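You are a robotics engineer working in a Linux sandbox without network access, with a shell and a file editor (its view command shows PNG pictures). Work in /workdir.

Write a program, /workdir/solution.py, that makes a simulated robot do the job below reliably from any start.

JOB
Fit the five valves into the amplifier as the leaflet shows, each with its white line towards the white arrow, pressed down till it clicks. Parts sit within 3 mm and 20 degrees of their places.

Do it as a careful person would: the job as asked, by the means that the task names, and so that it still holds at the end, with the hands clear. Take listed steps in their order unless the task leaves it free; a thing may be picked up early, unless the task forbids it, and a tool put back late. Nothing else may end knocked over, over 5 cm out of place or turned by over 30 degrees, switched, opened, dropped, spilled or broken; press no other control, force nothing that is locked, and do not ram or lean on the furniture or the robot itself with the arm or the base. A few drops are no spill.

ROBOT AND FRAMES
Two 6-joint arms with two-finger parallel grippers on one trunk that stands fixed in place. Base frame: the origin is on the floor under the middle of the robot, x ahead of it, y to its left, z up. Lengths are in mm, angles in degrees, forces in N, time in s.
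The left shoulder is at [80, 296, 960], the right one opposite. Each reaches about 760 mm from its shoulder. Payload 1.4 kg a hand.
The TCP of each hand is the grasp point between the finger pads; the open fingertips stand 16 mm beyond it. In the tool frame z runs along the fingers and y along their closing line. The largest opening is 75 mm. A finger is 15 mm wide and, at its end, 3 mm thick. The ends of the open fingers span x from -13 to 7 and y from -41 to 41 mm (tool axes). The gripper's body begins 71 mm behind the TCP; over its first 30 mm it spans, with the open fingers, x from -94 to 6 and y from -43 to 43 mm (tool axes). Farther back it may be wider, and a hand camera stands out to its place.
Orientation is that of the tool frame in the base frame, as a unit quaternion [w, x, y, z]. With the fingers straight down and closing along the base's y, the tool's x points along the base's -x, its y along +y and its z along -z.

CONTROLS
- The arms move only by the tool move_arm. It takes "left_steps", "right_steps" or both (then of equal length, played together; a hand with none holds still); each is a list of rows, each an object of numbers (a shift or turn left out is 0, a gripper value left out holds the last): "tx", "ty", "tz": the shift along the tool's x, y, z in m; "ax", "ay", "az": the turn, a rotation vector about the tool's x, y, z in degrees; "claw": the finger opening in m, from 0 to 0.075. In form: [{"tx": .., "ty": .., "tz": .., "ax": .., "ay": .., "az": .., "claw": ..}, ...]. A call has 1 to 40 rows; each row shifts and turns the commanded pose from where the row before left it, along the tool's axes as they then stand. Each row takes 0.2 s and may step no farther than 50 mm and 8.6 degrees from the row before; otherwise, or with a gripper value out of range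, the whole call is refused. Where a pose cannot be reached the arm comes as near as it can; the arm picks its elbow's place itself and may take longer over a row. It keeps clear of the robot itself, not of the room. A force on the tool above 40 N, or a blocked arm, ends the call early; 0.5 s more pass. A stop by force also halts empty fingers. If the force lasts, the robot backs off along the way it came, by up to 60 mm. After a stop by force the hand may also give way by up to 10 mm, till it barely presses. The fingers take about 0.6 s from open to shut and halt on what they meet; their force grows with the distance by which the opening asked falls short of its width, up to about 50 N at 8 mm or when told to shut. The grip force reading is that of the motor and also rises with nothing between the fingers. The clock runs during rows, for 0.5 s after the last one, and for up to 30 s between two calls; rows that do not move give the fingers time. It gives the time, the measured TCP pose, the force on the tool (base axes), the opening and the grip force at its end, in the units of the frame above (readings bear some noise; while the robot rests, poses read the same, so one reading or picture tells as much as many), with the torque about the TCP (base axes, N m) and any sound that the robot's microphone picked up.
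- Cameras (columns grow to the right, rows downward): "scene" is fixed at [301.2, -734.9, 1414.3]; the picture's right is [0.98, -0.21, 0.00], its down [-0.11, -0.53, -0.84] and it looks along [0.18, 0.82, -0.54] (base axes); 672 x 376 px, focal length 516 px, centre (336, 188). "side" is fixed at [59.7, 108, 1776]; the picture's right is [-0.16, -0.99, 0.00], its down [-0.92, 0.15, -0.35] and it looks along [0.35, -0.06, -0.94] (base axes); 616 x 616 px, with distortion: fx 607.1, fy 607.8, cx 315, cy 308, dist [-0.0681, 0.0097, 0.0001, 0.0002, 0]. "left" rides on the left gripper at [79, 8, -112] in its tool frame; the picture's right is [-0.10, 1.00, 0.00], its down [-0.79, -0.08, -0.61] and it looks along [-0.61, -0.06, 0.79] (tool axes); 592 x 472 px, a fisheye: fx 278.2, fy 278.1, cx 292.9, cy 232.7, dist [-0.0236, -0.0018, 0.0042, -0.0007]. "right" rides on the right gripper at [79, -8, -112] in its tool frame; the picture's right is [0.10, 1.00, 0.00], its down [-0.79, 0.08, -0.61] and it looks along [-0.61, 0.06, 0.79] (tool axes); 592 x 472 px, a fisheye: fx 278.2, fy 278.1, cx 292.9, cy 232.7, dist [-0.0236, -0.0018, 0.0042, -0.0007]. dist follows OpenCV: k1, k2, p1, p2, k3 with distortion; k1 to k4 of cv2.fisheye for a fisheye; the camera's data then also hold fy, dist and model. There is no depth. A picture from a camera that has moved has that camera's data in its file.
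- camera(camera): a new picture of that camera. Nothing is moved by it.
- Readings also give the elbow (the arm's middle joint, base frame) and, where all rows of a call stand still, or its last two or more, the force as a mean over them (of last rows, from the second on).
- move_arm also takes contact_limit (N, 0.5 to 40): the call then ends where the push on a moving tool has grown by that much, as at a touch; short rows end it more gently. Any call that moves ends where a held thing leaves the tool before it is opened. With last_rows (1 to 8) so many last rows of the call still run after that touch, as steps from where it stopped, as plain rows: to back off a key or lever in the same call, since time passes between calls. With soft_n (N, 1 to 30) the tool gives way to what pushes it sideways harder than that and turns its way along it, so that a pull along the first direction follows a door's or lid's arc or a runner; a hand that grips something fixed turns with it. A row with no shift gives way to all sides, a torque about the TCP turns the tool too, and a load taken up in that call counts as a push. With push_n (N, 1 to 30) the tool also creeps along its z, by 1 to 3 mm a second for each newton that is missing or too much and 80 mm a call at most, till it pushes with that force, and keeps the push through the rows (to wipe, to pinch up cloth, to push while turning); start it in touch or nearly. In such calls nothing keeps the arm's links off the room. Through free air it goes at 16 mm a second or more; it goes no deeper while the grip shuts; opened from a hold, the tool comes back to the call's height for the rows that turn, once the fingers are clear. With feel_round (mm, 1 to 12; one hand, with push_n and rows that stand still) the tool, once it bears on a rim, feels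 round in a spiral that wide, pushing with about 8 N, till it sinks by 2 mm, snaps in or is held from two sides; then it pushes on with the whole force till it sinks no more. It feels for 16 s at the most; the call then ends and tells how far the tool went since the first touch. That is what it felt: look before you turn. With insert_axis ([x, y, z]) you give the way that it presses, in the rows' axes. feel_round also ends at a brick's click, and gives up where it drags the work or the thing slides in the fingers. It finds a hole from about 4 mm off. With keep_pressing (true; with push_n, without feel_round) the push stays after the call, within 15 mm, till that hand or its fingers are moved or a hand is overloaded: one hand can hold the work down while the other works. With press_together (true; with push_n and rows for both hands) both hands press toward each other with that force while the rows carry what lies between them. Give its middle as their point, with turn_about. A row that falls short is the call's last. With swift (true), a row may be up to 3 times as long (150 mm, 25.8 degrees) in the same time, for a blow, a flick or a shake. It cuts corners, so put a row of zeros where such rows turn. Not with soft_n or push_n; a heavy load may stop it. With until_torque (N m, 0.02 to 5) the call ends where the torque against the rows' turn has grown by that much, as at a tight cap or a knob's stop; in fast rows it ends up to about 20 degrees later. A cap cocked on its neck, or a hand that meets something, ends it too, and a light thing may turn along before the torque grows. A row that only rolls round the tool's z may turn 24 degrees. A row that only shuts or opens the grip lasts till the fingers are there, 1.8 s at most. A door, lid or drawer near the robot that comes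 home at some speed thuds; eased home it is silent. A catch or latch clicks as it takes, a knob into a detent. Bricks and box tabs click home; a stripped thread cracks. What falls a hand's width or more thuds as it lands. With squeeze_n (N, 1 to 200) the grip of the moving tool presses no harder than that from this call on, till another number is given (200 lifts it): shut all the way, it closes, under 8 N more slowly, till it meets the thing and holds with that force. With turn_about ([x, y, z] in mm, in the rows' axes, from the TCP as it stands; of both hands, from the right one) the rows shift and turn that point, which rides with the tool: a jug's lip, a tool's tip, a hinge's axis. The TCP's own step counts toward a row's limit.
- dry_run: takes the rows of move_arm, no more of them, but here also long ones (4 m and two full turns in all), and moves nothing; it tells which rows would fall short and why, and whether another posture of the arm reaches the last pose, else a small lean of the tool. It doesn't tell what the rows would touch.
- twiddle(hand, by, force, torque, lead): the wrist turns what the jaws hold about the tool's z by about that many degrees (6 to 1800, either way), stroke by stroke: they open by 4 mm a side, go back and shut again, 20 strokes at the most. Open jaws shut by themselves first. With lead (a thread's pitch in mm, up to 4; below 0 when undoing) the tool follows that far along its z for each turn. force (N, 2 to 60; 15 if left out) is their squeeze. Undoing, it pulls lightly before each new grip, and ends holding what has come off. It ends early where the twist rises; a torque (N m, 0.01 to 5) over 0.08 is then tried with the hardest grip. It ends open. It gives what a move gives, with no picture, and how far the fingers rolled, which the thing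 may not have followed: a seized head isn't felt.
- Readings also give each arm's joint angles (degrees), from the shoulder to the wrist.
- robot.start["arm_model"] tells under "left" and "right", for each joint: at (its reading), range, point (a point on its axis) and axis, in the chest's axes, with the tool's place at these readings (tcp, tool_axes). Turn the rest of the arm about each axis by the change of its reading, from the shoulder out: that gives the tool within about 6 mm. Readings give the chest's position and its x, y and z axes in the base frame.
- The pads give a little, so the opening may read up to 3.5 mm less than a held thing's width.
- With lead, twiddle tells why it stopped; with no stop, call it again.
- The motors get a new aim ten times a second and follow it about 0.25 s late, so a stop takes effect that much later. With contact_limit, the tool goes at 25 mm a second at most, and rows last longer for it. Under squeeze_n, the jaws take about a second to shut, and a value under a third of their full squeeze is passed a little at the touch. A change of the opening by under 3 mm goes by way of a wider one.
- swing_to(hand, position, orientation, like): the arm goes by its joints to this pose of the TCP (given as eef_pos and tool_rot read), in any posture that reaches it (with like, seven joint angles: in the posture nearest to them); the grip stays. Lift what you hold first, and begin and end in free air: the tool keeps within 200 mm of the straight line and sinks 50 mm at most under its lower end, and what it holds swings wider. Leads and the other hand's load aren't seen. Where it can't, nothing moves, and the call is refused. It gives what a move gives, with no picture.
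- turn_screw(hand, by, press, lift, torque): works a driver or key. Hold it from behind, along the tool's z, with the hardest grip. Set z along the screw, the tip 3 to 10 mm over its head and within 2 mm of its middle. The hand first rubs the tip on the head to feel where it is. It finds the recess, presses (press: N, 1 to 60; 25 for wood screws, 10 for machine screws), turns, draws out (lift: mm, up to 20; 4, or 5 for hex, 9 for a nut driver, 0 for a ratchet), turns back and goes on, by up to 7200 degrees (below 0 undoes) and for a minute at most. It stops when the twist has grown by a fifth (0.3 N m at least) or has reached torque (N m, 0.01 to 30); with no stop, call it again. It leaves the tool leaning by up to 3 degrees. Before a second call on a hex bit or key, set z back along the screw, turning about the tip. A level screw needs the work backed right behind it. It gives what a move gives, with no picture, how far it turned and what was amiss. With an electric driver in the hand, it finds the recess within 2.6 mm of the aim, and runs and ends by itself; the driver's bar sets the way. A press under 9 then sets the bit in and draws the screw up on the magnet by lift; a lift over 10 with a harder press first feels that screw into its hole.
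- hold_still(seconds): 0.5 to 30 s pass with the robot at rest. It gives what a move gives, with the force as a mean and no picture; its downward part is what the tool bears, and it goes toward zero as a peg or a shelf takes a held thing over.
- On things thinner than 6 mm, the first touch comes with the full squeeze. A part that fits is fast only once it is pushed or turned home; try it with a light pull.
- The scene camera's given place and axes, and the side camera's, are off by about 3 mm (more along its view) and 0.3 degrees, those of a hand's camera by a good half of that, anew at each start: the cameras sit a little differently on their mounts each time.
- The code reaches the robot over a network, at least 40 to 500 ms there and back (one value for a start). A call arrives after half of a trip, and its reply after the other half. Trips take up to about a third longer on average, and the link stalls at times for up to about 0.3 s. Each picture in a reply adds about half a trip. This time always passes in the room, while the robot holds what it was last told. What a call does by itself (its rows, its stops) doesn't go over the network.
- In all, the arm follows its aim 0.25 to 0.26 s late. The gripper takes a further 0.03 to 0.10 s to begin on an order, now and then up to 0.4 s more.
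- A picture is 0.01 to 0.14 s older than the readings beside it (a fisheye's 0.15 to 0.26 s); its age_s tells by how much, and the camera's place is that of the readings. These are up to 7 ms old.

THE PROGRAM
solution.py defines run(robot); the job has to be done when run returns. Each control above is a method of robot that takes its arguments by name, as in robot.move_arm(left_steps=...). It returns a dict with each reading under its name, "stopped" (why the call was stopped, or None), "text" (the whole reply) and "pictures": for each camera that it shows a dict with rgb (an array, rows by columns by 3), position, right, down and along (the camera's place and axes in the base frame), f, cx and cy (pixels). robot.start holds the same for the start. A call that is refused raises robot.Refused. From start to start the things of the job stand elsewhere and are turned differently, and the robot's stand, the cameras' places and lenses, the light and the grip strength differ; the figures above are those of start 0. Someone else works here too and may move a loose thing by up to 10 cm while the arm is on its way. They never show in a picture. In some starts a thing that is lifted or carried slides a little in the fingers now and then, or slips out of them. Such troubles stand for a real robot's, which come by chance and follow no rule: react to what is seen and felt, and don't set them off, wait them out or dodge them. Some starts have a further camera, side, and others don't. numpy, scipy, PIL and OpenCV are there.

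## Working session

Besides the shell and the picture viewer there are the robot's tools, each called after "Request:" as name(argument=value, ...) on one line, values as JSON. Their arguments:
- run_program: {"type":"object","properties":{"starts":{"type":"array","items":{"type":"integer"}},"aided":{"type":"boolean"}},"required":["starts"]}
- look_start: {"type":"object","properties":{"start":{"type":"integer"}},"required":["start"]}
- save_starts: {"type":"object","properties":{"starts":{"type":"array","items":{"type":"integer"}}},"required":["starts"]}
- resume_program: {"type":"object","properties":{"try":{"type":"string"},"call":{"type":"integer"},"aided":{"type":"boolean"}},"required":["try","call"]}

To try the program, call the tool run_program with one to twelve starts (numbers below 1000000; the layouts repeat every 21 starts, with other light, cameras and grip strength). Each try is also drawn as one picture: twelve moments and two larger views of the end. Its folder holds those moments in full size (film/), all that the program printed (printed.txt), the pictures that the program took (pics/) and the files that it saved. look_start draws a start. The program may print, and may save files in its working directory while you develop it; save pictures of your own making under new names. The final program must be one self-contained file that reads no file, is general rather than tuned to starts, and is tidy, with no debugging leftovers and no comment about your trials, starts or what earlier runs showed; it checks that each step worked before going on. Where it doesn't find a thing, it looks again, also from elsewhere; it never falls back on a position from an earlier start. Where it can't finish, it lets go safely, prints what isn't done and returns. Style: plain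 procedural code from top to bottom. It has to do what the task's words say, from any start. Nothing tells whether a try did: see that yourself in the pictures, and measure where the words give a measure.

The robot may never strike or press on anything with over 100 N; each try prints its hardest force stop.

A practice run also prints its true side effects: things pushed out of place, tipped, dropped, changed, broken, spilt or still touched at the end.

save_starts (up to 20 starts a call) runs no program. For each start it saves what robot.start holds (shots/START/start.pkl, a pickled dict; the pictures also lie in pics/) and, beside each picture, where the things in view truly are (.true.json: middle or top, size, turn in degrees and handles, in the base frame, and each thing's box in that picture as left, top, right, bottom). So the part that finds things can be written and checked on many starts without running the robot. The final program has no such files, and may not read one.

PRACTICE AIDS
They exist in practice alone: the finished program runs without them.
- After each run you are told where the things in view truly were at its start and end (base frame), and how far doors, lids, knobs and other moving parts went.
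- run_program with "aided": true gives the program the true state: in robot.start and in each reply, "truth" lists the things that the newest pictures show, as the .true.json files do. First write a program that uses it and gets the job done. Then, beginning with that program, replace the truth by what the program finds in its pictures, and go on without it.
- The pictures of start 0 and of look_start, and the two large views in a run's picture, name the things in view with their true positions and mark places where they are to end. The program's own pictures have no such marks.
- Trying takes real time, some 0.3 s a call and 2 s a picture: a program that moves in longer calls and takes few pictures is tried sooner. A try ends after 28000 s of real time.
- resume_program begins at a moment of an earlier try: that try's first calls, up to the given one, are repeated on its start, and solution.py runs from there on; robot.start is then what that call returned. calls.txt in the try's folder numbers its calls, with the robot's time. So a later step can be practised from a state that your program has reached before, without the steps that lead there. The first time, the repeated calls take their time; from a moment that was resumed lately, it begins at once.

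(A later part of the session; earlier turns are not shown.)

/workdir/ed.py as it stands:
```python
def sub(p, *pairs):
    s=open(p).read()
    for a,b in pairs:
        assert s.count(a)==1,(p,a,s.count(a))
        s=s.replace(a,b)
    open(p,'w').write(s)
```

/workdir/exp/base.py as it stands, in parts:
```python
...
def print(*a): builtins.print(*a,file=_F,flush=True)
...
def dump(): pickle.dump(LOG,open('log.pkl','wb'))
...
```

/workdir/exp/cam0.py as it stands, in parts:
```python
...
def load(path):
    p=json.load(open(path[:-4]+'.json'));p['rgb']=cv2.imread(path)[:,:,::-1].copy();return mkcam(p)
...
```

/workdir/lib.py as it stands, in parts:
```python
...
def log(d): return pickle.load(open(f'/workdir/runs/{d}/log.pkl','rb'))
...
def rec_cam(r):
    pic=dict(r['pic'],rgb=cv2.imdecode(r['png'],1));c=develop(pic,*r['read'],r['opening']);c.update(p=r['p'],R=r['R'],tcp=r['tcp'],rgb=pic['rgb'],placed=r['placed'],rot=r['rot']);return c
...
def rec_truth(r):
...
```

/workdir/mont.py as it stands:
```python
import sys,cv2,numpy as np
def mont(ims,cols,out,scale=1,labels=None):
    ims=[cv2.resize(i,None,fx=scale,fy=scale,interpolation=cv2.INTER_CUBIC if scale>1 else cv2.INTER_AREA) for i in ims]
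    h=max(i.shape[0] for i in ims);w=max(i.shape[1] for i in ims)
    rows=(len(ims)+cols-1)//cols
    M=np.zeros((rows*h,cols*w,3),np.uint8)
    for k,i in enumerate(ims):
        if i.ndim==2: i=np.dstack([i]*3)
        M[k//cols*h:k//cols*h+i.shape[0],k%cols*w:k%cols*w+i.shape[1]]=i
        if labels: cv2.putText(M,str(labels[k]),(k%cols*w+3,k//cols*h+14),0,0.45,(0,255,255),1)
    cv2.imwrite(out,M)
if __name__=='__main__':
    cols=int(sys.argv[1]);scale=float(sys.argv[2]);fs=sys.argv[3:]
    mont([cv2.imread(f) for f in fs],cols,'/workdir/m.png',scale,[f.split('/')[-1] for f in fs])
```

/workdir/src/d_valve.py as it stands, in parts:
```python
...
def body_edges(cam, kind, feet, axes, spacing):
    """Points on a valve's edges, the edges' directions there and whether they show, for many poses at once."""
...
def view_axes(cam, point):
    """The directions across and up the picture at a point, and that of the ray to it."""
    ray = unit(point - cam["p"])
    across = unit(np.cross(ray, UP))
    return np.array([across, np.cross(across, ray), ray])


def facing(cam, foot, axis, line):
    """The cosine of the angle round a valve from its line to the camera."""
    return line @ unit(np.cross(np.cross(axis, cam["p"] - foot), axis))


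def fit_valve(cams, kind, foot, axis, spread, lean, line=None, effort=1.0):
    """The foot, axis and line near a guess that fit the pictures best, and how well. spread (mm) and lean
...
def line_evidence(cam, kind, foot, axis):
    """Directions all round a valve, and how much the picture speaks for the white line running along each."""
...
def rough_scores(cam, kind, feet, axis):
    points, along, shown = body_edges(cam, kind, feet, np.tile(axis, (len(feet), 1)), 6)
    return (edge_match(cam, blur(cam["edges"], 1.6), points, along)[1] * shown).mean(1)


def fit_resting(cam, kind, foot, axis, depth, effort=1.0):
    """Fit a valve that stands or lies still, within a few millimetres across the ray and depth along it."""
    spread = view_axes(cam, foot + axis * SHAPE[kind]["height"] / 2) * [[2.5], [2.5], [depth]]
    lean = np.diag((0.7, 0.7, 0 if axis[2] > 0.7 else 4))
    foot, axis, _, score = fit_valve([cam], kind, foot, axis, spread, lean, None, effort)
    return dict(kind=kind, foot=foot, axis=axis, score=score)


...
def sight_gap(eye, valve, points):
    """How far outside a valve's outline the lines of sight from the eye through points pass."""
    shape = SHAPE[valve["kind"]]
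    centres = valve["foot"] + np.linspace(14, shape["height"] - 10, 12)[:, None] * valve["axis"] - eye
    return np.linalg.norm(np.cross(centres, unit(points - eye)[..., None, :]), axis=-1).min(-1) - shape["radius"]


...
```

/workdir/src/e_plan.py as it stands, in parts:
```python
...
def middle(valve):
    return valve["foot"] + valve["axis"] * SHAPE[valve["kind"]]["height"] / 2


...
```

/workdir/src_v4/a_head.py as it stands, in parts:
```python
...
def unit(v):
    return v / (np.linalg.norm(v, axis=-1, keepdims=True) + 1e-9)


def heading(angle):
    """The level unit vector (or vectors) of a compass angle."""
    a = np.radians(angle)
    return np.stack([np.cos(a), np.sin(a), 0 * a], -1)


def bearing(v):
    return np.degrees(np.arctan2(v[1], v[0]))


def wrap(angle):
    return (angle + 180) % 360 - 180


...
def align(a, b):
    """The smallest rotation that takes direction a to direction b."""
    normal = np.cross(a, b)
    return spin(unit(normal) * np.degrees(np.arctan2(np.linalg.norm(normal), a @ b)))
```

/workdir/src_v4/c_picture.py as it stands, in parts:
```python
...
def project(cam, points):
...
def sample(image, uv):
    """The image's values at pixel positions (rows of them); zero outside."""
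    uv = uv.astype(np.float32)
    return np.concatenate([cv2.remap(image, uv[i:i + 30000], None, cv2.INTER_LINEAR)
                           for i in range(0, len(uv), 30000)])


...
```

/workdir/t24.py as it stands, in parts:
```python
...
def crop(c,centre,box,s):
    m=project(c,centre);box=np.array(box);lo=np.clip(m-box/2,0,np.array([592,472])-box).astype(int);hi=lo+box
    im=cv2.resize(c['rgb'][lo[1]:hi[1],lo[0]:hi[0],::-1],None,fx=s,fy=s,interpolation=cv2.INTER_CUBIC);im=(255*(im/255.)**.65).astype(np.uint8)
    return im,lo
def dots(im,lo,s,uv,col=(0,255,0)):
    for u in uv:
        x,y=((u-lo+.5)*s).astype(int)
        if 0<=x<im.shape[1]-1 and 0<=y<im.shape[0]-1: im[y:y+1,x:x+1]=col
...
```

```bash
cd /workdir && sed -n 205,290p runs/026_start198/log.txt | cut -c1-200 | sed -E 's/ +/ /g' | grep -v ' press [0-9]'
```

```text
 565.3 pic 76 l [504.3 159.1 936. ] reg35 q0.49 s0.67 [ 0.6 2.1 -3. ] [ 0.1 -0.4 -0.2]
 565.3 load [-0.8 2.5 11.9] ax [-0.2 0.3] ln 0 [0.49, 0.5] g [26.3 -1.4 39.2] w 20.1 err [-0.6 -0.3 -0.1] tilt 2 z 831 dyaw -2
 571.0 pic 77 r [524.1 5.8 876.5] reg15 q0.68 s0.96 [-0.4 -0.3 0.4] [-0.1 0.2 -0.1]
 571.0 pic 78 l [506. 162.3 933.6] reg35 q0.51 s0.66 [ 1.3 3.3 -2.1] [ 0.1 -0.1 -0.1]
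 571.0 load [2.1 1.2 7.4] ax [1.5 0.6] ln -0 [0.29, 0.29] g [25.5 -0.9 42.1] w 20.1 err [ 2.1 -0.5 -1.6] tilt 2 z 828 dyaw -2
 577.1 pic 79 r [522.7 4.3 875.1] reg15 q0.66 s0.96 [ 0.4 -0.3 0.3] [ 0. -0.1 0.2]
 577.1 pic 80 l [505.7 162.3 933.5] reg15 q0.44 s0.65 [-0.5 0.2 1.1] [ 0.1 -0.6 0.1]
 577.1 load [ 1. -0.2 6.2] ax [1.1 0.4] ln -0 [0.48, 0.48] g [25.3 -0.9 42. ] w 20.1 err [ 1.9 0. -1.8] tilt 1 z 827 dyaw -2
 581.5 pic 81 r [523.1 4.4 868.7] reg15 q0.66 s0.94 [ 0.7 -0.9 -0.1] [-0. -0. -0.2]
 581.5 pic 82 l [506.1 162.1 934.2] reg15 q0.50 s0.59 [ 0. -0.3 0.9] [ 0.3 -0.2 0.1]
 581.5 load [ 1.1 -0.1 -0.3] ax [1.2 0.3] ln -0 [0.46, 0.48] g [25.6 -0.8 41.9] w 20.1 err [ 2. -0.9 -1.3] tilt 1 z 821 dyaw -2
 581.5 press_home right [524.6 2.8 820. ] [-1. 0. 0.]
 590.6 HEARD snap
 594.3 let_go right 32.1
 599.6 sits_home right ('small', array([524.6, 2.8, 812.8]))
 599.6 pic 83 r [522.7 4. 903.7] reg15 q0.69 s0.89 [ 0.3 -0.7 -1.8] [-0.1 0.1 -0.2]
 599.6 sits_home -> True
 599.6 fill_socket 1
 599.6 advance ('small', array([376.1, 291.6, 781.1])) 1
 599.6 inspect left ('small', array([376.1, 291.6, 781.1])) -1.6
 614.9 pic 84 l [351.3 288.9 903.1] 
 614.9 see sm [374.2 288. 783.3] [-0. 0.] [0.48] True err [-7.3 -2.3 2.3] tilt 0 z 781 dyaw -2
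 614.9 see po [307.7 267.6 763.3] [0.1 0.1] [0.52] False err [-5.6 -1.5 3.8] tilt 0 z 760 dyaw -10
 614.9 see re [519.7 301.7 758.2] [-1. 0.] [0.39] True err [-12.6 -0.9 -1.8] tilt 0 z 760 dyaw 2
 614.9 plan ('small', array([374.2, 288. , 783.3])) ..
 614.9 plan -> [7.7, 'left', 'az-70/t35', None]
 614.9 pick_up left ('small', array([374.2, 288. , 783.3])) az-70/t35
 627.9 pic 85 l [372.8 287.2 863.9] 
 627.9 see sm [378.6 288.2 782.6] [ 0.4 -0. ] [0.49] True err [-2.6 -2.1 1.6] tilt 0 z 781 dyaw -2
 632.7 pic 86 l [376.7 287.8 841.7] 
 632.7 see sm [378.2 287.9 781.8] [0.3 0.9] [0.53] True err [-3.1 -2. 0.8] tilt 0 z 781 dyaw -2
 637.3 pic 87 l [377.5 287.4 832.7] 
 637.3 see sm [378.8 288. 781.5] [0.3 0.9] [0.52] True err [-2.5 -1.9 0.5] tilt 0 z 781 dyaw -2
 639.9 pic 88 l [379. 288.1 827.6] 
 639.9 see sm [378.5 288.1 781.1] [0.2 0.6] [0.53] True err [-2.8 -1.9 0.1] tilt 0 z 781 dyaw -2
 648.8 pic 89 l [377.3 286.8 860.1] 
 648.8 load [-147.1 324.6 -5.2] ax [-0. 1.1] ln -72 [0.5, 0.51] g [25.7 1.1 37.3] w 19.7 err [-1.1 -2.5 0.8] tilt 2 z 814 dyaw -45
 648.8 plan_staging left ..
 648.8 plan_staging -> [9.2, '[420.4 -6.6 760. ]', '[-1. 0.2 0. ]']
 648.8 plan_insert left 1
 648.8 plan_insert -> [8.0, '[-1. 0. 0.]']
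 648.8 insert left 1 [-1. 0. 0.]
 664.5 pic 90 r [ 536.5 -228.9 954.8] reg35 q0.74 s0.97 [-0.9 -2.4 1.6] [-0.2 0.2 -0.2]
 664.5 land left [525.5 -38.4 820. ] [-1. 0. 0.]
 664.5 pic 91 l [523.8 -41.3 887.8] reg35 q0.73 s1.00 [-0.5 -0.5 -3.7] [-0.1 0.2 -0.4]
 664.5 pic 92 r [ 536.6 -228.9 954.8] reg15 q0.74 s0.97 [0.1 0. 0.1] [-0. 0.1 0. ]
 664.5 load [-1.1 -0.9 23.2] ax [-1. -2.9] ln 1 [0.26, 0.25] g [24.1 2.2 37.5] w 19.6 err [0.7 0.7 0.2] tilt 1 z 843 dyaw -40
 670.8 pic 93 l [524.7 -39. 875. ] reg15 q0.71 s1.00 [-1.2 -0.7 0.1] [ 0.1 -0.1 0.2]
 670.8 pic 94 r [ 536.1 -228.3 953.6] reg15 q0.74 s0.97 [-0. 0.7 -0.5] [ 0. -0. 0.1]
 670.8 load [-0.9 -0.8 9.5] ax [ 0.6 -0.2] ln -5 [0.25, 0.27] g [24.2 2.3 38.4] w 19.6 err [ 0.7 0.1 -0.5] tilt 4 z 829 dyaw -43
 675.7 pic 95 l [525. -39. 866.1] reg15 q0.66 s0.96 [ 0. -0.1 0.6] [-0. 0.1 0. ]
 675.7 pic 96 r [ 536. -228.2 953. ] reg15 q0.74 s0.94 [-0.1 0.1 0.2] [ 0.1 -0.1 0. ]
 675.7 load [ 2.1 -1.4 -8.6] ax [0.8 0.3] ln -4 [0.26, 0.34] g [26.8 2.5 47.7] w 19.6 err [ 2.7 -0.3 -9.6] tilt 4 z 821 dyaw -42
 675.7 press_home left [525.5 -38.4 820. ] [-1. 0. 0.]
 686.7 pic 97 l [526. -36.9 858.3] reg15 q0.67 s0.86 [3. 2.3 4. ] [-0.2 -0.6 0.2]
 686.7 pic 98 r [ 535.1 -227.9 951.9] reg15 q0.71 s0.84 [0.1 0.3 0.3] [-0.1 -0. 0.1]
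 686.7 load [ -2. 0.4 -17.8] ax [7.5 0.8] ln -2 [0.31, 0.33] g [32.5 2.1 45.7] w 19.6 err [ 1. -0.2 -11. ] tilt 3 z 813 dyaw -42
 692.4 STOP stopped in row 5 (left hand): the arm was blocked; the commanded pose is now the measured one
 692.4 TEXT move_arm stops so far: 1 | stopped in row 5 (left hand): the arm was blocked; the commanded pose is now the measured one
 694.6 TEXT move_arm stops so far: 1
 696.3 pic 99 l [521.5 -36.8 858. ] reg15 q0.67 s0.88 [-1.3 -0.3 -2.3] [ 0. 0.4 -0.2]
 696.3 pic 100 r [ 534.7 -227.7 951.2] reg15 q0.74 s0.84 [-0.4 0.1 0.1] [-0. -0. -0.1]
 696.3 load [ -0.6 0.9 -17.5] ax [ 2.5 -1. ] ln -4 [0.33, 0.32] g [33.1 2.1 44.6] w 19.6 err [ 2.9 -0.6 -11.5] tilt 6 z 812 dyaw -44
 696.3 land left [525.5 -38.4 820. ] [-1. 0. 0.]
 696.3 pic 101 l [521.5 -36.8 858.1] reg15 q0.65 s0.87 [0. 0. 0.] [-0. -0. -0.]
 696.3 pic 102 r [ 534.7 -227.7 951.1] reg15 q0.74 s0.84 [ 0.1 0. -0. ] [0. 0. 0.]
 696.3 load [ -0.6 1. -17.7] ax [ 2.2 -1.3] ln -5 [0.33, 0.33] g [33.4 2.2 44.8] w 19.6 err [ 2.8 -0.6 -11.8] tilt 6 z 812 dyaw -45
 696.3 press_home left [525.5 -38.4 820. ] [-1. 0. 0.]
```

```bash
cd /workdir && cat t24.py lib.py t38.py | head -120
```

```text
from lib import *
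def crop(c,centre,box,s):
    m=project(c,centre);box=np.array(box);lo=np.clip(m-box/2,0,np.array([592,472])-box).astype(int);hi=lo+box
    im=cv2.resize(c['rgb'][lo[1]:hi[1],lo[0]:hi[0],::-1],None,fx=s,fy=s,interpolation=cv2.INTER_CUBIC);im=(255*(im/255.)**.65).astype(np.uint8)
    return im,lo
def dots(im,lo,s,uv,col=(0,255,0)):
    for u in uv:
        x,y=((u-lo+.5)*s).astype(int)
        if 0<=x<im.shape[1]-1 and 0<=y<im.shape[0]-1: im[y:y+1,x:x+1]=col
if __name__=='__main__':
    ims=[];lab=[]
    for d in ('017_start70','017_start76'):
        L=log(d)
        for k in ('small','power','rectifier'):
            r=[r for r in L if r['load']==k and r['by'][:2]==['insert','see_load']][4]
            c=rec_cam(r);v=[v for v in rec_truth(r) if v['held']][0]
            im,lo=crop(c,v['centre']-8*UP,(90,220),3.4);ims.append(im[::-1,::-1].copy());lab.append(f"{r['n']} {r['hand'][0]}")
    mont(ims,6,'m.png',labels=lab)
import glob,pickle,sys,time
from scipy.ndimage import maximum_filter
from mont import mont
for f in sorted(glob.glob('/workdir/src/[a-z]_*.py')): exec(compile(open(f).read(),f,'exec'))
np.set_printoptions(precision=1,suppress=True,linewidth=170)
def rpose(r,h):
    w,x,y,z=r[h+'_tool_rot'];return np.array(r[h+'_eef_pos']),Rotation.from_quat([x,y,z,w]).as_matrix()
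def camof(r):
    h=[k for k in r['pictures']][0];p,R=rpose(r['last'],h);c=develop(r['pictures'][h],p,R,r['last'][h+'_gripper_width']);c['rgb']=r['pictures'][h]['rgb'];c['hand']=h;c['rot']=R;return c
def log(d): return pickle.load(open(f'/workdir/runs/{d}/log.pkl','rb'))
AMPS={0:(550,-150),1:(550,-100),2:(600,-50),3:(650,-100),4:(550,-150),5:(550,-150),6:(600,-50),7:(550,-150),8:(550,-150),9:(550,-100),10:(650,-150),12:(550,-150),13:(550,-150),14:(550,-100),16:(550,-100),17:(550,-150),18:(650,-150),19:(550,-100),20:(550,-150)}
def trueamp(d): 
    A=AMPS[int(d.split('start')[1])%21];return dict(xy=np.array([A[0]-22.7,A[1]]),yaw=0.,filled=0)
def view(c,pts,s=4,pad=15,cols=None,box=None):
    uv=project(c,pts);lo=np.maximum(uv.min(0)-pad,0).astype(int);hi=np.minimum(uv.max(0)+pad,[592,472]).astype(int)
    if box is not None: m=(uv.min(0)+uv.max(0))/2;lo=np.clip(m-np.array(box)/2,0,np.array([592,472])-box).astype(int);hi=lo+box
    im=cv2.resize(c['rgb'][lo[1]:hi[1],lo[0]:hi[0],::-1],None,fx=s,fy=s,interpolation=cv2.INTER_CUBIC);im=(255*(im/255.)**.65).astype(np.uint8)
    for i,u in enumerate(uv): cv2.circle(im,tuple(((u-lo+.5)*s).astype(int).tolist()),1,(0,0,255) if cols is None else cols[i],-1)
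    return im[::-1,::-1].copy()
def rec_cam(r):
    pic=dict(r['pic'],rgb=cv2.imdecode(r['png'],1));c=develop(pic,*r['read'],r['opening']);c.update(p=r['p'],R=r['R'],tcp=r['tcp'],rgb=pic['rgb'],placed=r['placed'],rot=r['rot']);return c
KN={'small':'small','brown':'power','tall ':'rectifier'}
def rec_truth(r):
    out=[]
    for t in r['truth']:
        if not t['name'].endswith('valve'): continue
        k=KN[t['name'][:5]];y=r['amp']['yaw'];c=on_amp(r['amp'],np.array(t['centre'])-(*r['trueamp'],0))
        a=UP.copy() if t['tilt']<45 else heading(t['yaw']-90+y)*np.sin(np.radians(t['tilt']))+UP*np.cos(np.radians(t['tilt']))
        f=c-a*SHAPE[k]['height']/2
        if t['tilt']<=1: f[2]=t['foot_top_z'][0]
        out.append(dict(kind=k,foot=f,axis=a,line=heading(t['yaw']-90+y),tilt=t['tilt'],centre=c,held=r['load']==k and np.linalg.norm(c-r['tcp'])<40))
    return out
from t24 import *
import sys
# crops of pictures around the valve nearest the tcp, with the true model drawn
d=sys.argv[1];L=log(d);ims=[];lab=[]
for n in map(int,sys.argv[2:]):
    r=L[n];c=rec_cam(r);T=rec_truth(r);v=min(T,key=lambda v:np.linalg.norm(v['centre']-r['tcp']))
    s=3.2 if v['kind']=='small' else 2.3
    im,lo=crop(c,v['centre'],(130,160) if v['kind']=='small' else (180,224),s)
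    ims.append(im[::-1,::-1].copy());lab.append(f"{n} raw")
    f=fit_resting(c,v['kind'],v['foot'],v['axis'],4);print(n,f['score'],f['foot']-v['foot'],f['axis'])
    P,_,sh=body_edges(c,v['kind'],f['foot'][None],f['axis'][None],1.5);dots(im,lo,s,project(c,P[0]))
    ims.append(im[::-1,::-1].copy());lab.append(f"{n} fit")
mont(ims,4,'m.png',labels=lab)
```

```bash
cd /workdir && cat > t50.py <<'EOF'
from t24 import *
import sys
# crops of the nearest small valve: raw, and with true line (green) marked at its foot
ims=[];lab=[]
for a in sys.argv[1:]:
    d,ns=a.split(':');L=log(d)
    for n in map(int,ns.split(',')):
        r=L[n];c=rec_cam(r);T=[v for v in rec_truth(r) if v['kind']=='small'];v=min(T,key=lambda v:np.linalg.norm(v['centre']-r['tcp']))
        f=fit_resting(c,'small',v['foot'],v['axis'],3)
        best=max((fit_resting(c,'small',v['foot']+dx*view_axes(c,v['foot'])[0],v['axis'],3) for dx in (-6,0,6)),key=lambda f:f['score'])
        s=4.5;im,lo=crop(c,middle(best),(80,110),s)
        lines,ev=line_evidence(c,'small',best['foot'],best['axis'])
        dots(im,lo,s,project(c,best['foot']+np.arange(-6,6,.1)[:,None]*UP+10.5*v['line']))
        ims.append(im[::-1,::-1].copy());lab.append(f"{d[-3:]}:{n} f{facing(c,best['foot'],UP,v['line']):.2f} e{ev.max():.2f} d{wrap(bearing(lines[ev.argmax()])-bearing(v['line'])):.0f}")
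mont(ims,4,'m.png',labels=lab)
EOF
OMP_NUM_THREADS=1 python3 t50.py 026_start209:12,13,22,23,32,36 026_start198:88,89
```

```text
(no output)
```

View /workdir/m.png

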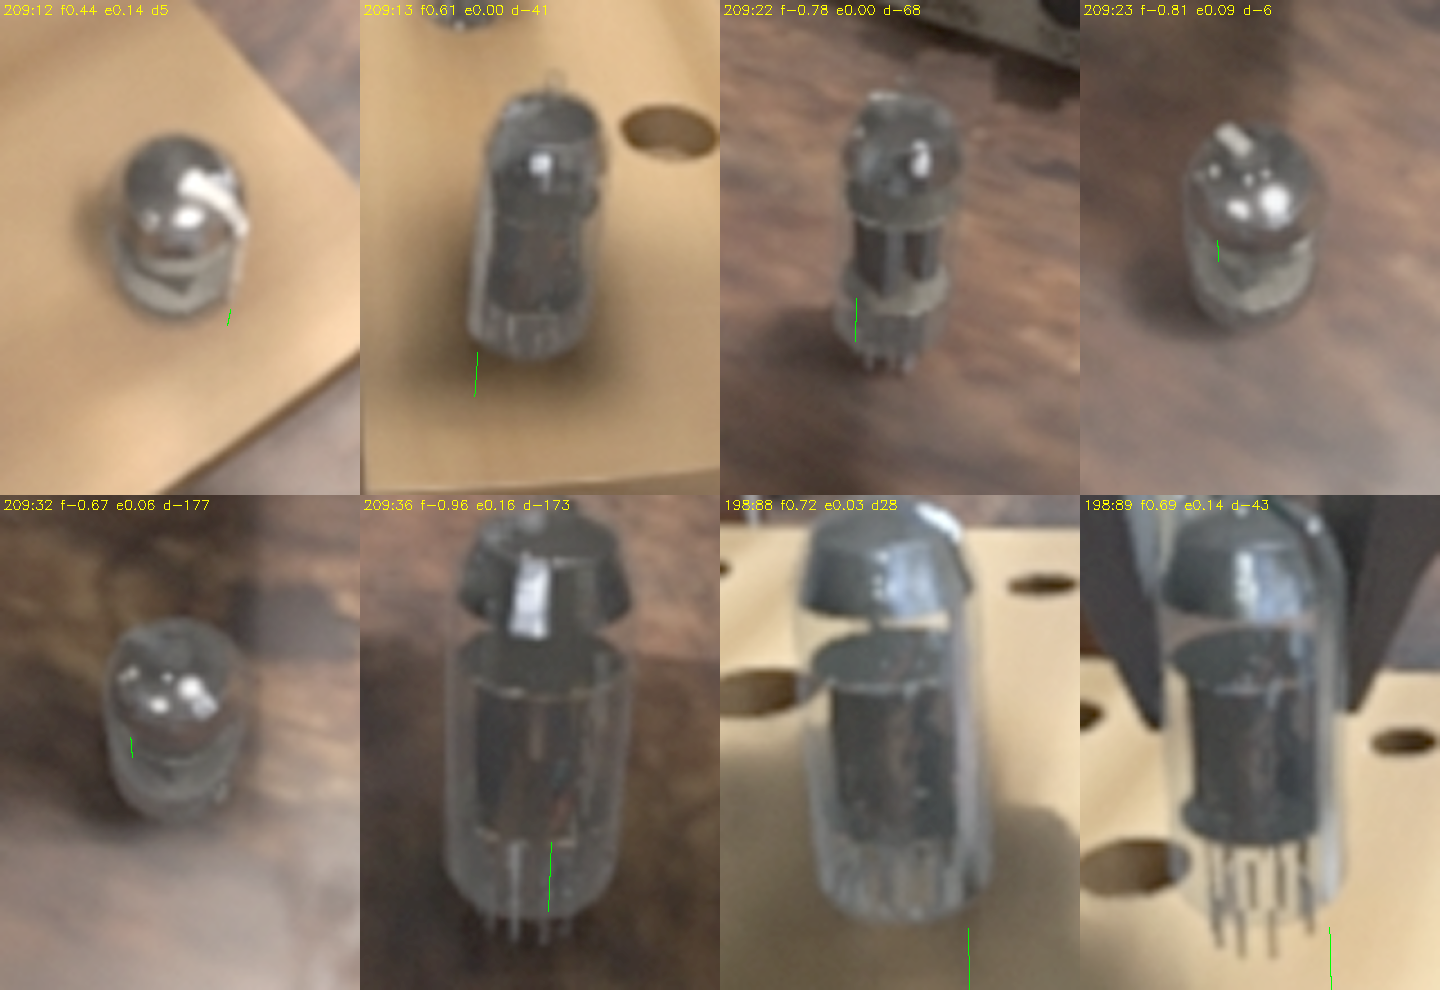

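```bash
cd /workdir && ls runs | grep -E '^02[0-6]' | tr '\n' ' '; cat > t51.py <<'EOF'
from t24 import *
import sys
from multiprocessing import Pool
def work(d):
    try: L=log(d)
    except Exception: return []
    out=[]
    for i,r in enumerate(L):
        if not r['amp'] or r.get('trueamp') is None or 'survey' in r['by'] or 'find_amp' in r['by']: continue
        T=[v for v in rec_truth(r) if v['kind']=='small' and np.linalg.norm(v['centre']-r['p'])<300]
        T=[v for v in T if v['tilt']<20 and not (abs(v['foot'][2]-813)<1.5 and not v['held'] and 'sits_home' not in r['by'] and r['filled']>=2)]
        if not T: continue
        c=rec_cam(r)
        for v in T:
            if sample(c['clear'],project(c,v['foot']+np.array([12,25,38])[:,None]*UP)[None]).min()<.99: continue
            if any(sight_gap(c['p'],o,v['centre'])<10 and np.linalg.norm(o['centre']-c['p'])<np.linalg.norm(v['centre']-c['p'])-5 for o in rec_truth(r)): continue
            if v['held'] and i+1<len(L) and L[i+1]['grasp'] is not None and L[i+1]['hand']==r['hand']:
                f,a,l=L[i+1]['grasp'];foot=r['tcp']+r['rot']@f;axis=r['rot']@a
                foot,axis,_,score=fit_valve([c],'small',foot,axis,view_axes(c,foot)*[[1],[1],[.5]],np.eye(3),None,.4)
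            else:
                w=dict(v,axis=UP,sure=True,hints=0)
                S=[];_f=globals()['fit_resting']
                across,up,ray=view_axes(c,v['centre'])
                sh=np.array([a*across+b*up for a in range(-12,13,2) for b in range(-8,9,2)])
                s=rough_scores(c,'small',v['foot']+sh,UP);j=(s-.0015*np.linalg.norm(sh,axis=1)).argmax()
                if v['held']: foot,axis,_,score=fit_valve([c],'small',v['foot']+sh[j],UP,view_axes(c,v['foot'])*[[2],[2],[2]],np.eye(3)*2,None,.5)
                else:
                    f=fit_resting(c,'small',v['foot']+sh[j],UP,3,.5);foot,axis,score=f['foot'],f['axis'],f['score']
            if score<.27: continue
            m=project(c,foot+28*axis);lo=np.clip(m-80,0,np.array([592,472])-160).astype(int)
            cc={k:c[k] for k in ('p','R','k','f')};cc['c']=c['c']-lo
            for k in ('light','warmth','clear','rgb','grey'): cc[k]=c[k][lo[1]:lo[1]+160,lo[0]:lo[0]+160].copy()
            out.append(dict(d=d,n=r['n'],by=r['by'],cam=cc,foot=foot,axis=axis,line=v['line'],score=score,held=v['held'],own=v['held'],dist=np.linalg.norm(v['centre']-r['p'])))
    return out
if __name__=='__main__':
    import os
    D=sorted(d for d in os.listdir('runs') if d[:3] in ('020','021','022','023','024','025','026'))
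    R=sum(Pool(2).map(work,D,1),[]);print(len(R));pickle.dump(R,open('t51.pkl','wb'))
EOF
time OMP_NUM_THREADS=1 timeout 560 python3 t51.py
```

```text
020_start105 020_start106 020_start115 021_start106 022_start126 022_start127 022_start129 022_start136 023_start0 023_start1 023_start3 024_start1 024_start3 025_start170 025_start171 025_start172 025_start173 025_start174 025_start179 025_start183 025_start186 026_start172 026_start186 026_start196 026_start197 026_start198 026_start201 026_start202 026_start203 026_start205 026_start206 026_start208 026_start209 multiprocessing.pool.RemoteTraceback: 
"""
Traceback (most recent call last):
  File "/workdir/t51.py", line 11, in work
    T=[v for v in T if v['tilt']<20 and not (abs(v['foot'][2]-813)<1.5 and not v['held'] and 'sits_home' not in r['by'] and r['filled']>=2)]
                                                                                                                            ~^^^^^^^^^^
KeyError: 'filled'
"""

The above exception was the direct cause of the following exception:

Traceback (most recent call last):
  File "/workdir/t51.py", line 38, in <module>
    R=sum(Pool(2).map(work,D,1),[]);print(len(R));pickle.dump(R,open('t51.pkl','wb'))
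          ~~~~~~~~~~~^^^^^^^^^^
KeyError: 'filled'

real	3m5.048s
user	5m33.077s
sys	0m17.175s
```

```bash
cd /workdir && sed -i "s/r\['filled'\]>=2/(r.get('filled') or 0)>=2/" t51.py && time OMP_NUM_THREADS=1 timeout 570 python3 t51.py
```

```text
2943
real	4m20.719s
user	7m49.808s
sys	0m25.701s
```

```bash
cd /workdir && cat > t52.py <<'EOF'
from t24 import *
R=pickle.load(open('t51.pkl','rb'))
def evaluate(fn,name,ths):
    rows=[]
    for r in R:
        lines,ev=fn(r['cam'],'small',r['foot'],r['axis'])
        d=np.abs(wrap(bearing(lines.T)-bearing(r['line'])))
        ray=unit(r['foot']+28*r['axis']-r['cam']['p'])
        rows.append((facing(r['cam'],r['foot'],r['axis'],r['line']),ev[d<14].max(),ev[d>25].max(),wrap(bearing(lines[ev.argmax()])-bearing(r['line'])),ev.max(),-ray[2],r['dist']))
    A=np.array(rows);f,t,w,e,m,down,dist=A.T
    print(name)
    for th in ths:
        acc=m>th;bad=acc&(np.abs(e)>20)
        print(' th %.3f'%th,'false',bad.sum(),'| recall by facing',' '.join('%.2f'%((acc&~bad)[(f>a)&(f<=b)&(down<.85)].mean()) for a,b in ((.3,.6),(.6,.8),(.8,.93),(.93,1.1))),'| top %.2f'%(acc&~bad)[down>=.85].mean(),'| err %.1f'%np.sqrt(np.mean(e[acc&~bad]**2)))
    return A
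if __name__=='__main__':
    A=evaluate(line_evidence,'now',(.08,.1,.12,.14,.16,.18,.2,.25))
    f,t,w,e,m,down,dist=A.T
    print([((f>a)&(f<=b)&(down<.85)).sum() for a,b in ((-1,.3),(.3,.6),(.6,.8),(.8,.93),(.93,1.1))],(down>=.85).sum())
    for i in np.argsort(-m*(np.abs(e)>20))[:24]: print(i,R[i]['d'],R[i]['n'],R[i]['by'][-2:],A[i].round(2).tolist())
EOF
OMP_NUM_THREADS=1 python3 t52.py
```

```text
now
 th 0.080 false 122 | recall by facing 0.26 0.72 0.92 0.92 | top 0.63 | err 4.7
 th 0.100 false 92 | recall by facing 0.20 0.68 0.91 0.91 | top 0.56 | err 4.5
 th 0.120 false 66 | recall by facing 0.12 0.61 0.90 0.91 | top 0.51 | err 4.3
 th 0.140 false 42 | recall by facing 0.06 0.54 0.89 0.90 | top 0.42 | err 4.0
 th 0.160 false 24 | recall by facing 0.03 0.44 0.87 0.89 | top 0.28 | err 3.6
 th 0.180 false 11 | recall by facing 0.02 0.35 0.85 0.88 | top 0.28 | err 3.3
 th 0.200 false 5 | recall by facing 0.01 0.27 0.82 0.87 | top 0.23 | err 3.2
 th 0.250 false 2 | recall by facing 0.00 0.19 0.73 0.83 | top 0.21 | err 3.0
[np.int64(153), np.int64(342), np.int64(558), np.int64(601), np.int64(1246)] 43
324 020_start115 18 ['pick_up', 'place_camera'] [0.88, 0.03, 0.32, -74.71, 0.32, -0.04, 138.45]
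341 020_start115 32 ['pick_up', 'place_camera'] [0.88, 0.02, 0.32, -74.74, 0.32, -0.04, 130.95]
2683 026_start203 21 ['see_load', 'place_camera'] [0.96, 0.08, 0.23, -32.68, 0.23, 0.48, 145.14]
2811 026_start208 22 ['see_load', 'place_camera'] [0.98, 0.1, 0.22, -44.4, 0.22, 0.44, 144.76]
974 022_start136 133 ['see_load', 'place_camera'] [0.96, 0.12, 0.21, -35.02, 0.21, 0.53, 146.63]
399 020_start115 80 ['pick_up', 'place_camera'] [0.5, 0.04, 0.17, -23.79, 0.19, 0.12, 206.43]
2290 026_start186 42 ['see_load', 'place_camera'] [0.97, 0.04, 0.19, -41.04, 0.19, 0.4, 143.35]
2809 026_start208 20 ['see_load', 'place_camera'] [0.98, 0.02, 0.19, -45.41, 0.19, 0.46, 144.9]
2273 026_start186 22 ['see_load', 'place_camera'] [0.98, -0.06, 0.19, 33.64, 0.19, 0.29, 138.62]
1301 025_start171 57 ['see_load', 'place_camera'] [1.0, 0.05, 0.19, -48.2, 0.19, 0.39, 139.54]
2821 026_start208 34 ['see_load', 'place_camera'] [0.97, -0.06, 0.18, -67.14, 0.18, 0.45, 144.25]
1811 025_start179 124 ['pick_up', 'place_camera'] [0.89, 0.06, 0.18, 54.23, 0.18, 0.48, 146.87]
2296 026_start186 46 ['see_load', 'place_camera'] [0.97, 0.05, 0.18, -40.03, 0.18, 0.39, 143.84]
2293 026_start186 44 ['see_load', 'place_camera'] [0.97, 0.02, 0.18, -42.03, 0.18, 0.39, 143.66]
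2218 026_start172 70 ['see_load', 'place_camera'] [0.78, 0.1, 0.18, -91.09, 0.18, 0.45, 285.8]
1813 025_start179 125 ['pick_up', 'place_camera'] [0.88, 0.12, 0.18, 56.23, 0.18, 0.43, 144.55]
2322 026_start196 27 ['see_load', 'place_camera'] [0.99, 0.07, 0.17, -47.27, 0.17, 0.49, 141.77]
1809 025_start179 123 ['pick_up', 'place_camera'] [0.89, 0.1, 0.17, 54.23, 0.17, 0.52, 151.38]
1542 025_start173 42 ['pick_up', 'place_camera'] [0.37, 0.03, 0.09, -22.82, 0.17, 0.38, 145.47]
1228 025_start170 20 ['see_load', 'place_camera'] [0.94, -0.04, 0.16, -74.31, 0.16, 0.46, 145.14]
1726 025_start179 73 ['pick_up', 'place_camera'] [0.96, 0.15, 0.16, 50.23, 0.16, 0.44, 143.5]
1687 025_start179 50 ['see_load', 'place_camera'] [0.82, 0.13, 0.16, 57.24, 0.16, 0.44, 144.15]
454 022_start126 32 ['see_load', 'place_camera'] [0.92, -0.09, 0.16, -53.18, 0.16, 0.41, 144.36]
2380 026_start197 43 ['see_load', 'place_camera'] [0.99, 0.14, 0.16, 60.84, 0.16, 0.55, 147.43]
```

```bash
cd /workdir && cat > t53.py <<'EOF'
from t24 import *
import sys
R=pickle.load(open('t51.pkl','rb'))
def show(idx,fn=line_evidence,cols=6):
    ims=[];lab=[]
    for i in idx:
        r=R[i];c=r['cam'];s=3.2*r['dist']/145
        m=project(c,r['foot']+28*r['axis']);box=np.array([75,125])*145/r['dist'];lo=np.clip(m-box/2,0,160-box).astype(int);hi=(lo+box).astype(int)
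        im=cv2.resize(c['rgb'][lo[1]:hi[1],lo[0]:hi[0],::-1],None,fx=s,fy=s,interpolation=cv2.INTER_CUBIC);im=(255*(im/255.)**.65).astype(np.uint8)
        lines,ev=fn(c,'small',r['foot'],r['axis'])
        z=np.arange(-2,7,.1)[:,None]*r['axis']
        dots(im,lo,s,project(c,r['foot']+z+10.5*r['line']));dots(im,lo,s,project(c,r['foot']+z+10.5*lines[ev.argmax()]),(0,0,255))
        dots(im,lo,s,project(c,body_edges(c,'small',r['foot'][None],r['axis'][None],2.5)[0][0]),(255,255,0))
        ims.append(cv2.resize(im[::-1,::-1].copy(),(240,400)));lab.append(f"{i} {r['d'][-3:]}:{r['n']} e{ev.max():.2f}")
    mont(ims,cols,'m.png',labels=lab)
if __name__=='__main__': show(list(map(int,sys.argv[1:])))
EOF
OMP_NUM_THREADS=1 python3 t53.py 324 2683 2811 974 2290 2809 2273 1301 2821 1811 2322 1228
```

```text
(no output)
```

View /workdir/m.png

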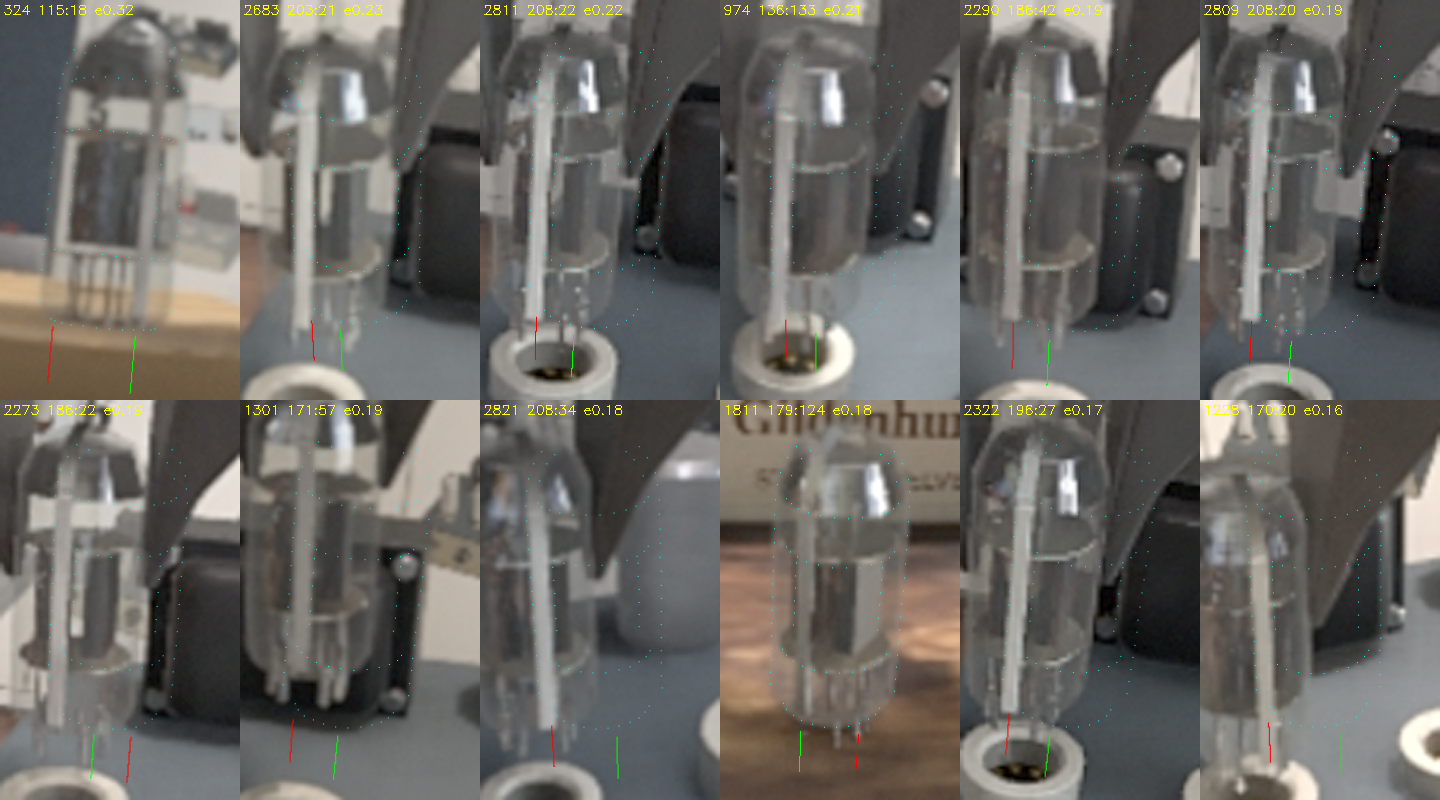

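```bash
cd /workdir && python3 - <<'EOF'
from ed import sub
sub('t51.py',("""            if v['held'] and i+1<len(L) and L[i+1]['grasp'] is not None and L[i+1]['hand']==r['hand']:
                f,a,l=L[i+1]['grasp'];""","""            nx=next((x for x in L[i+1:i+4] if x['hand']==r['hand']),None)
            if not v['held'] and (v['foot'][2]>790 and abs(v['foot'][2]-813)>1.5 or 'see_load' in r['by'] and v['foot'][2]>800): continue
            if v['held'] and (nx is None or nx['grasp'] is None): continue
            if v['held']:
                f,a,l=nx['grasp'];"""),
("foot,axis,_,score=fit_valve([c],'small',foot,axis,view_axes(c,foot)*[[1],[1],[.5]],np.eye(3),None,.4)","score=.5"))
EOF
time OMP_NUM_THREADS=1 timeout 570 python3 t51.py; OMP_NUM_THREADS=1 python3 t52.py
```

```text
1978
now
 th 0.080 false 45 | recall by facing 0.29 0.81 0.85 0.99 | top 0.63 | err 3.5
 th 0.100 false 26 | recall by facing 0.23 0.78 0.84 0.98 | top 0.56 | err 3.3
 th 0.120 false 19 | recall by facing 0.14 0.72 0.82 0.98 | top 0.51 | err 3.2
 th 0.140 false 14 | recall by facing 0.07 0.69 0.79 0.97 | top 0.42 | err 3.0
 th 0.160 false 9 | recall by facing 0.02 0.63 0.75 0.96 | top 0.28 | err 2.8
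 th 0.180 false 3 | recall by facing 0.01 0.58 0.72 0.95 | top 0.28 | err 2.8
 th 0.200 false 2 | recall by facing 0.01 0.52 0.69 0.93 | top 0.23 | err 2.7
 th 0.250 false 2 | recall by facing 0.00 0.43 0.56 0.89 | top 0.21 | err 2.6
[np.int64(153), np.int64(168), np.int64(291), np.int64(262), np.int64(1061)] 43
269 020_start115 18 ['pick_up', 'place_camera'] [0.88, 0.03, 0.32, -74.71, 0.32, -0.04, 138.45]
286 020_start115 32 ['pick_up', 'place_camera'] [0.88, 0.02, 0.32, -74.74, 0.32, -0.04, 130.95]
344 020_start115 80 ['pick_up', 'place_camera'] [0.5, 0.04, 0.17, -23.79, 0.19, 0.12, 206.43]
1120 025_start179 124 ['pick_up', 'place_camera'] [0.89, 0.06, 0.18, 54.23, 0.18, 0.48, 146.87]
1122 025_start179 125 ['pick_up', 'place_camera'] [0.88, 0.12, 0.18, 56.23, 0.18, 0.43, 144.55]
1118 025_start179 123 ['pick_up', 'place_camera'] [0.89, 0.1, 0.17, 54.23, 0.17, 0.52, 151.38]
899 025_start173 42 ['pick_up', 'place_camera'] [0.37, 0.03, 0.09, -22.82, 0.17, 0.38, 145.47]
1046 025_start179 73 ['pick_up', 'place_camera'] [0.96, 0.15, 0.16, 50.23, 0.16, 0.44, 143.5]
1011 025_start179 50 ['see_load', 'place_camera'] [0.82, 0.13, 0.16, 57.23, 0.16, 0.44, 144.15]
1908 026_start209 36 ['pick_up', 'place_camera'] [-0.96, 0.0, 0.16, -173.21, 0.16, 0.52, 148.5]
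980 025_start174 170 ['sits_home', 'place_camera'] [0.37, 0.05, 0.15, 72.15, 0.15, 0.6, 279.53]
341 020_start115 79 ['pick_up', 'place_camera'] [0.88, 0.12, 0.15, -82.78, 0.15, -0.03, 139.47]
1929 026_start209 75 ['see_load', 'place_camera'] [-0.95, 0.0, 0.14, -162.17, 0.14, 0.51, 145.23]
1599 026_start198 89 ['see_load', 'place_camera'] [0.69, -0.06, 0.14, -45.13, 0.14, 0.43, 141.8]
719 025_start170 104 ['sits_home', 'place_camera'] [0.67, 0.1, 0.14, 58.9, 0.14, 0.63, 238.72]
1618 026_start198 126 ['see_load', 'place_camera'] [0.7, -0.02, 0.13, -36.15, 0.13, 0.22, 139.61]
1899 026_start209 27 ['pick_up', 'place_camera'] [0.69, -0.15, 0.12, 43.72, 0.12, 0.53, 147.39]
1001 025_start179 39 ['see_load', 'place_camera'] [0.63, -0.03, 0.12, -44.78, 0.12, 0.38, 146.62]
720 025_start170 144 ['sits_home', 'place_camera'] [0.58, 0.1, 0.12, 63.06, 0.12, 0.62, 274.09]
381 020_start115 174 ['pick_up', 'place_camera'] [-0.68, 0.0, 0.12, -131.84, 0.12, 0.06, 137.42]
1548 026_start197 133 ['sits_home', 'place_camera'] [0.57, 0.07, 0.12, 63.79, 0.12, 0.59, 277.72]
1007 025_start179 46 ['pick_up', 'place_camera'] [0.82, 0.05, 0.11, 59.23, 0.11, 0.43, 145.94]
1002 025_start179 40 ['see_load', 'place_camera'] [0.62, -0.01, 0.11, -49.77, 0.11, 0.37, 146.63]
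1131 025_start179 161 ['sits_home', 'place_camera'] [0.64, 0.09, 0.11, 57.4, 0.11, 0.58, 226.71]
real	2m12.297s
user	3m58.901s
sys	0m11.061s
```

```bash
cd /workdir && cat > t54.py <<'EOF'
from t52 import *
def make(n=16,gap=1.6,cap=.6,floor=-.1,bias=.08,top=.5,rough=0,mix=.7,smooth=2,q=0,edge=.25,ramp=.3,rcap=.3,var=0):
  def fn(cam, kind, foot, axis):
    low, high, radius, half = SHAPE[kind]["line"]
    lines, evidence = heading(np.arange(0, 360, 2)) @ align(UP, axis).T, 0
    side = [(z, radius) for z in np.linspace(low + 2, high - 2 +(4 if n>8 else 0), n)]
    for path, weight in ((np.array(side), 1), (np.array(SHAPE[kind]["stripe"]), top)):
        (z, r), (dz, dr) = path.T[..., None], unit(np.gradient(path, axis=0)).T[..., None]
        points, normals = foot + z * axis + r * lines[:, None], dz * lines[:, None] - dr * axis
        aside = (half + gap) * np.cross(axis, lines)[:, None]
        left, centre, right = [sample(cam["light"], project(cam, points + s * aside)) for s in (-1, 0, 1)]
        shown = np.clip(((normals * unit(cam["p"] - points)).sum(2) - edge) / ramp, 0, 1) * sample(cam["clear"], project(cam, points))
        contrast = np.clip(centre - mix * np.maximum(left, right) - (1-mix) * np.minimum(left, right), floor, cap)
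        contrast = contrast - var*np.minimum(np.abs(centre-np.median(centre,1,keepdims=True)),rcap) - rough*np.minimum(np.abs(np.gradient(centre,axis=1)),rcap)
        evidence = evidence + weight * (shown * (contrast - bias)).mean(1)
    return lines, np.mean([np.roll(evidence, i) for i in range(-smooth, smooth+1)], 0)
  return fn
def brief(name,**k):
    fn=make(**k);rows=[]
    for r in R:
        lines,ev=fn(r['cam'],'small',r['foot'],r['axis']);d=np.abs(wrap(bearing(lines.T)-bearing(r['line'])))
        ray=unit(r['foot']+28*r['axis']-r['cam']['p'])
        rows.append((facing(r['cam'],r['foot'],r['axis'],r['line']),ev[d<14].max(),ev[d>25].max(),wrap(bearing(lines[ev.argmax()])-bearing(r['line'])),ev.max(),-ray[2]))
    A=np.array(rows);f,t,w,e,m,down=A.T
    s=np.sort(m[np.abs(e)>25])[::-1];out=name+str(k)
    for j in (0,3,10):
        ok=(m>s[j])&(np.abs(e)<25);out+='\n   th %.3f '%s[j]+' '.join('%.2f'%(ok[(f>a)&(f<=b)&(down<.85)].mean()) for a,b in ((.3,.6),(.6,.8),(.8,.93),(.93,1.1)))+' top %.2f'%ok[down>=.85].mean()
    print(out,'| w99 %.3f'%np.quantile(w,.99),flush=True);return A
if __name__=='__main__':
    brief('',n=8)
    brief('')
    brief('',cap=.3)
    brief('',cap=.3,floor=-.3)
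    brief('',var=.5)
    brief('',var=1)
    brief('',rough=1)
    brief('',rough=2)
    brief('',cap=.3,var=.5,rough=1)
    brief('',cap=.3,var=.5,rough=1,gap=1)
    brief('',cap=.3,var=.5,rough=1,mix=.5)
    brief('',cap=.3,var=.5,rough=1,mix=1)
EOF
time OMP_NUM_THREADS=1 python3 t54.py
```

```text
{'n': 8}
   th 0.322 0.00 0.22 0.41 0.81 top 0.19
   th 0.175 0.02 0.58 0.73 0.95 top 0.28
   th 0.142 0.08 0.69 0.79 0.97 top 0.42 | w99 0.176
{}
   th 0.318 0.00 0.24 0.42 0.81 top 0.19
   th 0.184 0.02 0.58 0.71 0.95 top 0.26
   th 0.138 0.11 0.69 0.78 0.97 top 0.44 | w99 0.168
{'cap': 0.3}
   th 0.162 0.00 0.33 0.53 0.74 top 0.19
   th 0.102 0.12 0.70 0.76 0.93 top 0.21
   th 0.067 0.36 0.81 0.84 0.96 top 0.49 | w99 0.084
{'cap': 0.3, 'floor': -0.3}
   th 0.157 0.00 0.34 0.52 0.69 top 0.19
   th 0.096 0.14 0.71 0.71 0.87 top 0.23
   th 0.067 0.34 0.79 0.80 0.92 top 0.49 | w99 0.073
{'var': 0.5}
   th 0.255 0.00 0.28 0.45 0.81 top 0.19
   th 0.075 0.20 0.75 0.79 0.97 top 0.58
   th 0.047 0.38 0.80 0.84 0.98 top 0.70 | w99 0.062
{'var': 1}
   th 0.192 0.00 0.37 0.48 0.81 top 0.21
   th 0.057 0.16 0.67 0.72 0.95 top 0.60
   th 0.021 0.38 0.79 0.79 0.96 top 0.74 | w99 0.021
{'rough': 1}
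   th 0.170 0.00 0.47 0.58 0.89 top 0.21
   th 0.054 0.23 0.75 0.80 0.97 top 0.65
   th 0.021 0.45 0.81 0.84 0.98 top 0.74 | w99 0.023
{'rough': 2}
   th 0.061 0.09 0.60 0.65 0.89 top 0.49
   th 0.021 0.23 0.69 0.73 0.93 top 0.70
   th 0.005 0.33 0.73 0.76 0.95 top 0.77 | w99 0.008
{'cap': 0.3, 'var': 0.5, 'rough': 1}
   th 0.029 0.15 0.62 0.58 0.60 top 0.44
   th 0.024 0.17 0.63 0.60 0.61 top 0.49
   th 0.011 0.30 0.69 0.63 0.66 top 0.63 | w99 0.008
{'cap': 0.3, 'var': 0.5, 'rough': 1, 'gap': 1}
   th 0.018 0.03 0.46 0.50 0.57 top 0.51
   th 0.002 0.11 0.54 0.56 0.62 top 0.60
   th 0.000 0.12 0.54 0.56 0.62 top 0.60 | w99 0.000
{'cap': 0.3, 'var': 0.5, 'rough': 1, 'mix': 0.5}
   th 0.051 0.17 0.66 0.60 0.59 top 0.23
   th 0.036 0.24 0.71 0.67 0.64 top 0.35
   th 0.030 0.32 0.73 0.68 0.66 top 0.47 | w99 0.026
{'cap': 0.3, 'var': 0.5, 'rough': 1, 'mix': 1}
   th 0.006 0.12 0.49 0.41 0.55 top 0.63
   th 0.002 0.14 0.50 0.44 0.57 top 0.63
   th 0.000 0.18 0.52 0.45 0.57 top 0.65 | w99 0.000
real	1m8.299s
user	1m7.560s
sys	0m0.716s
```

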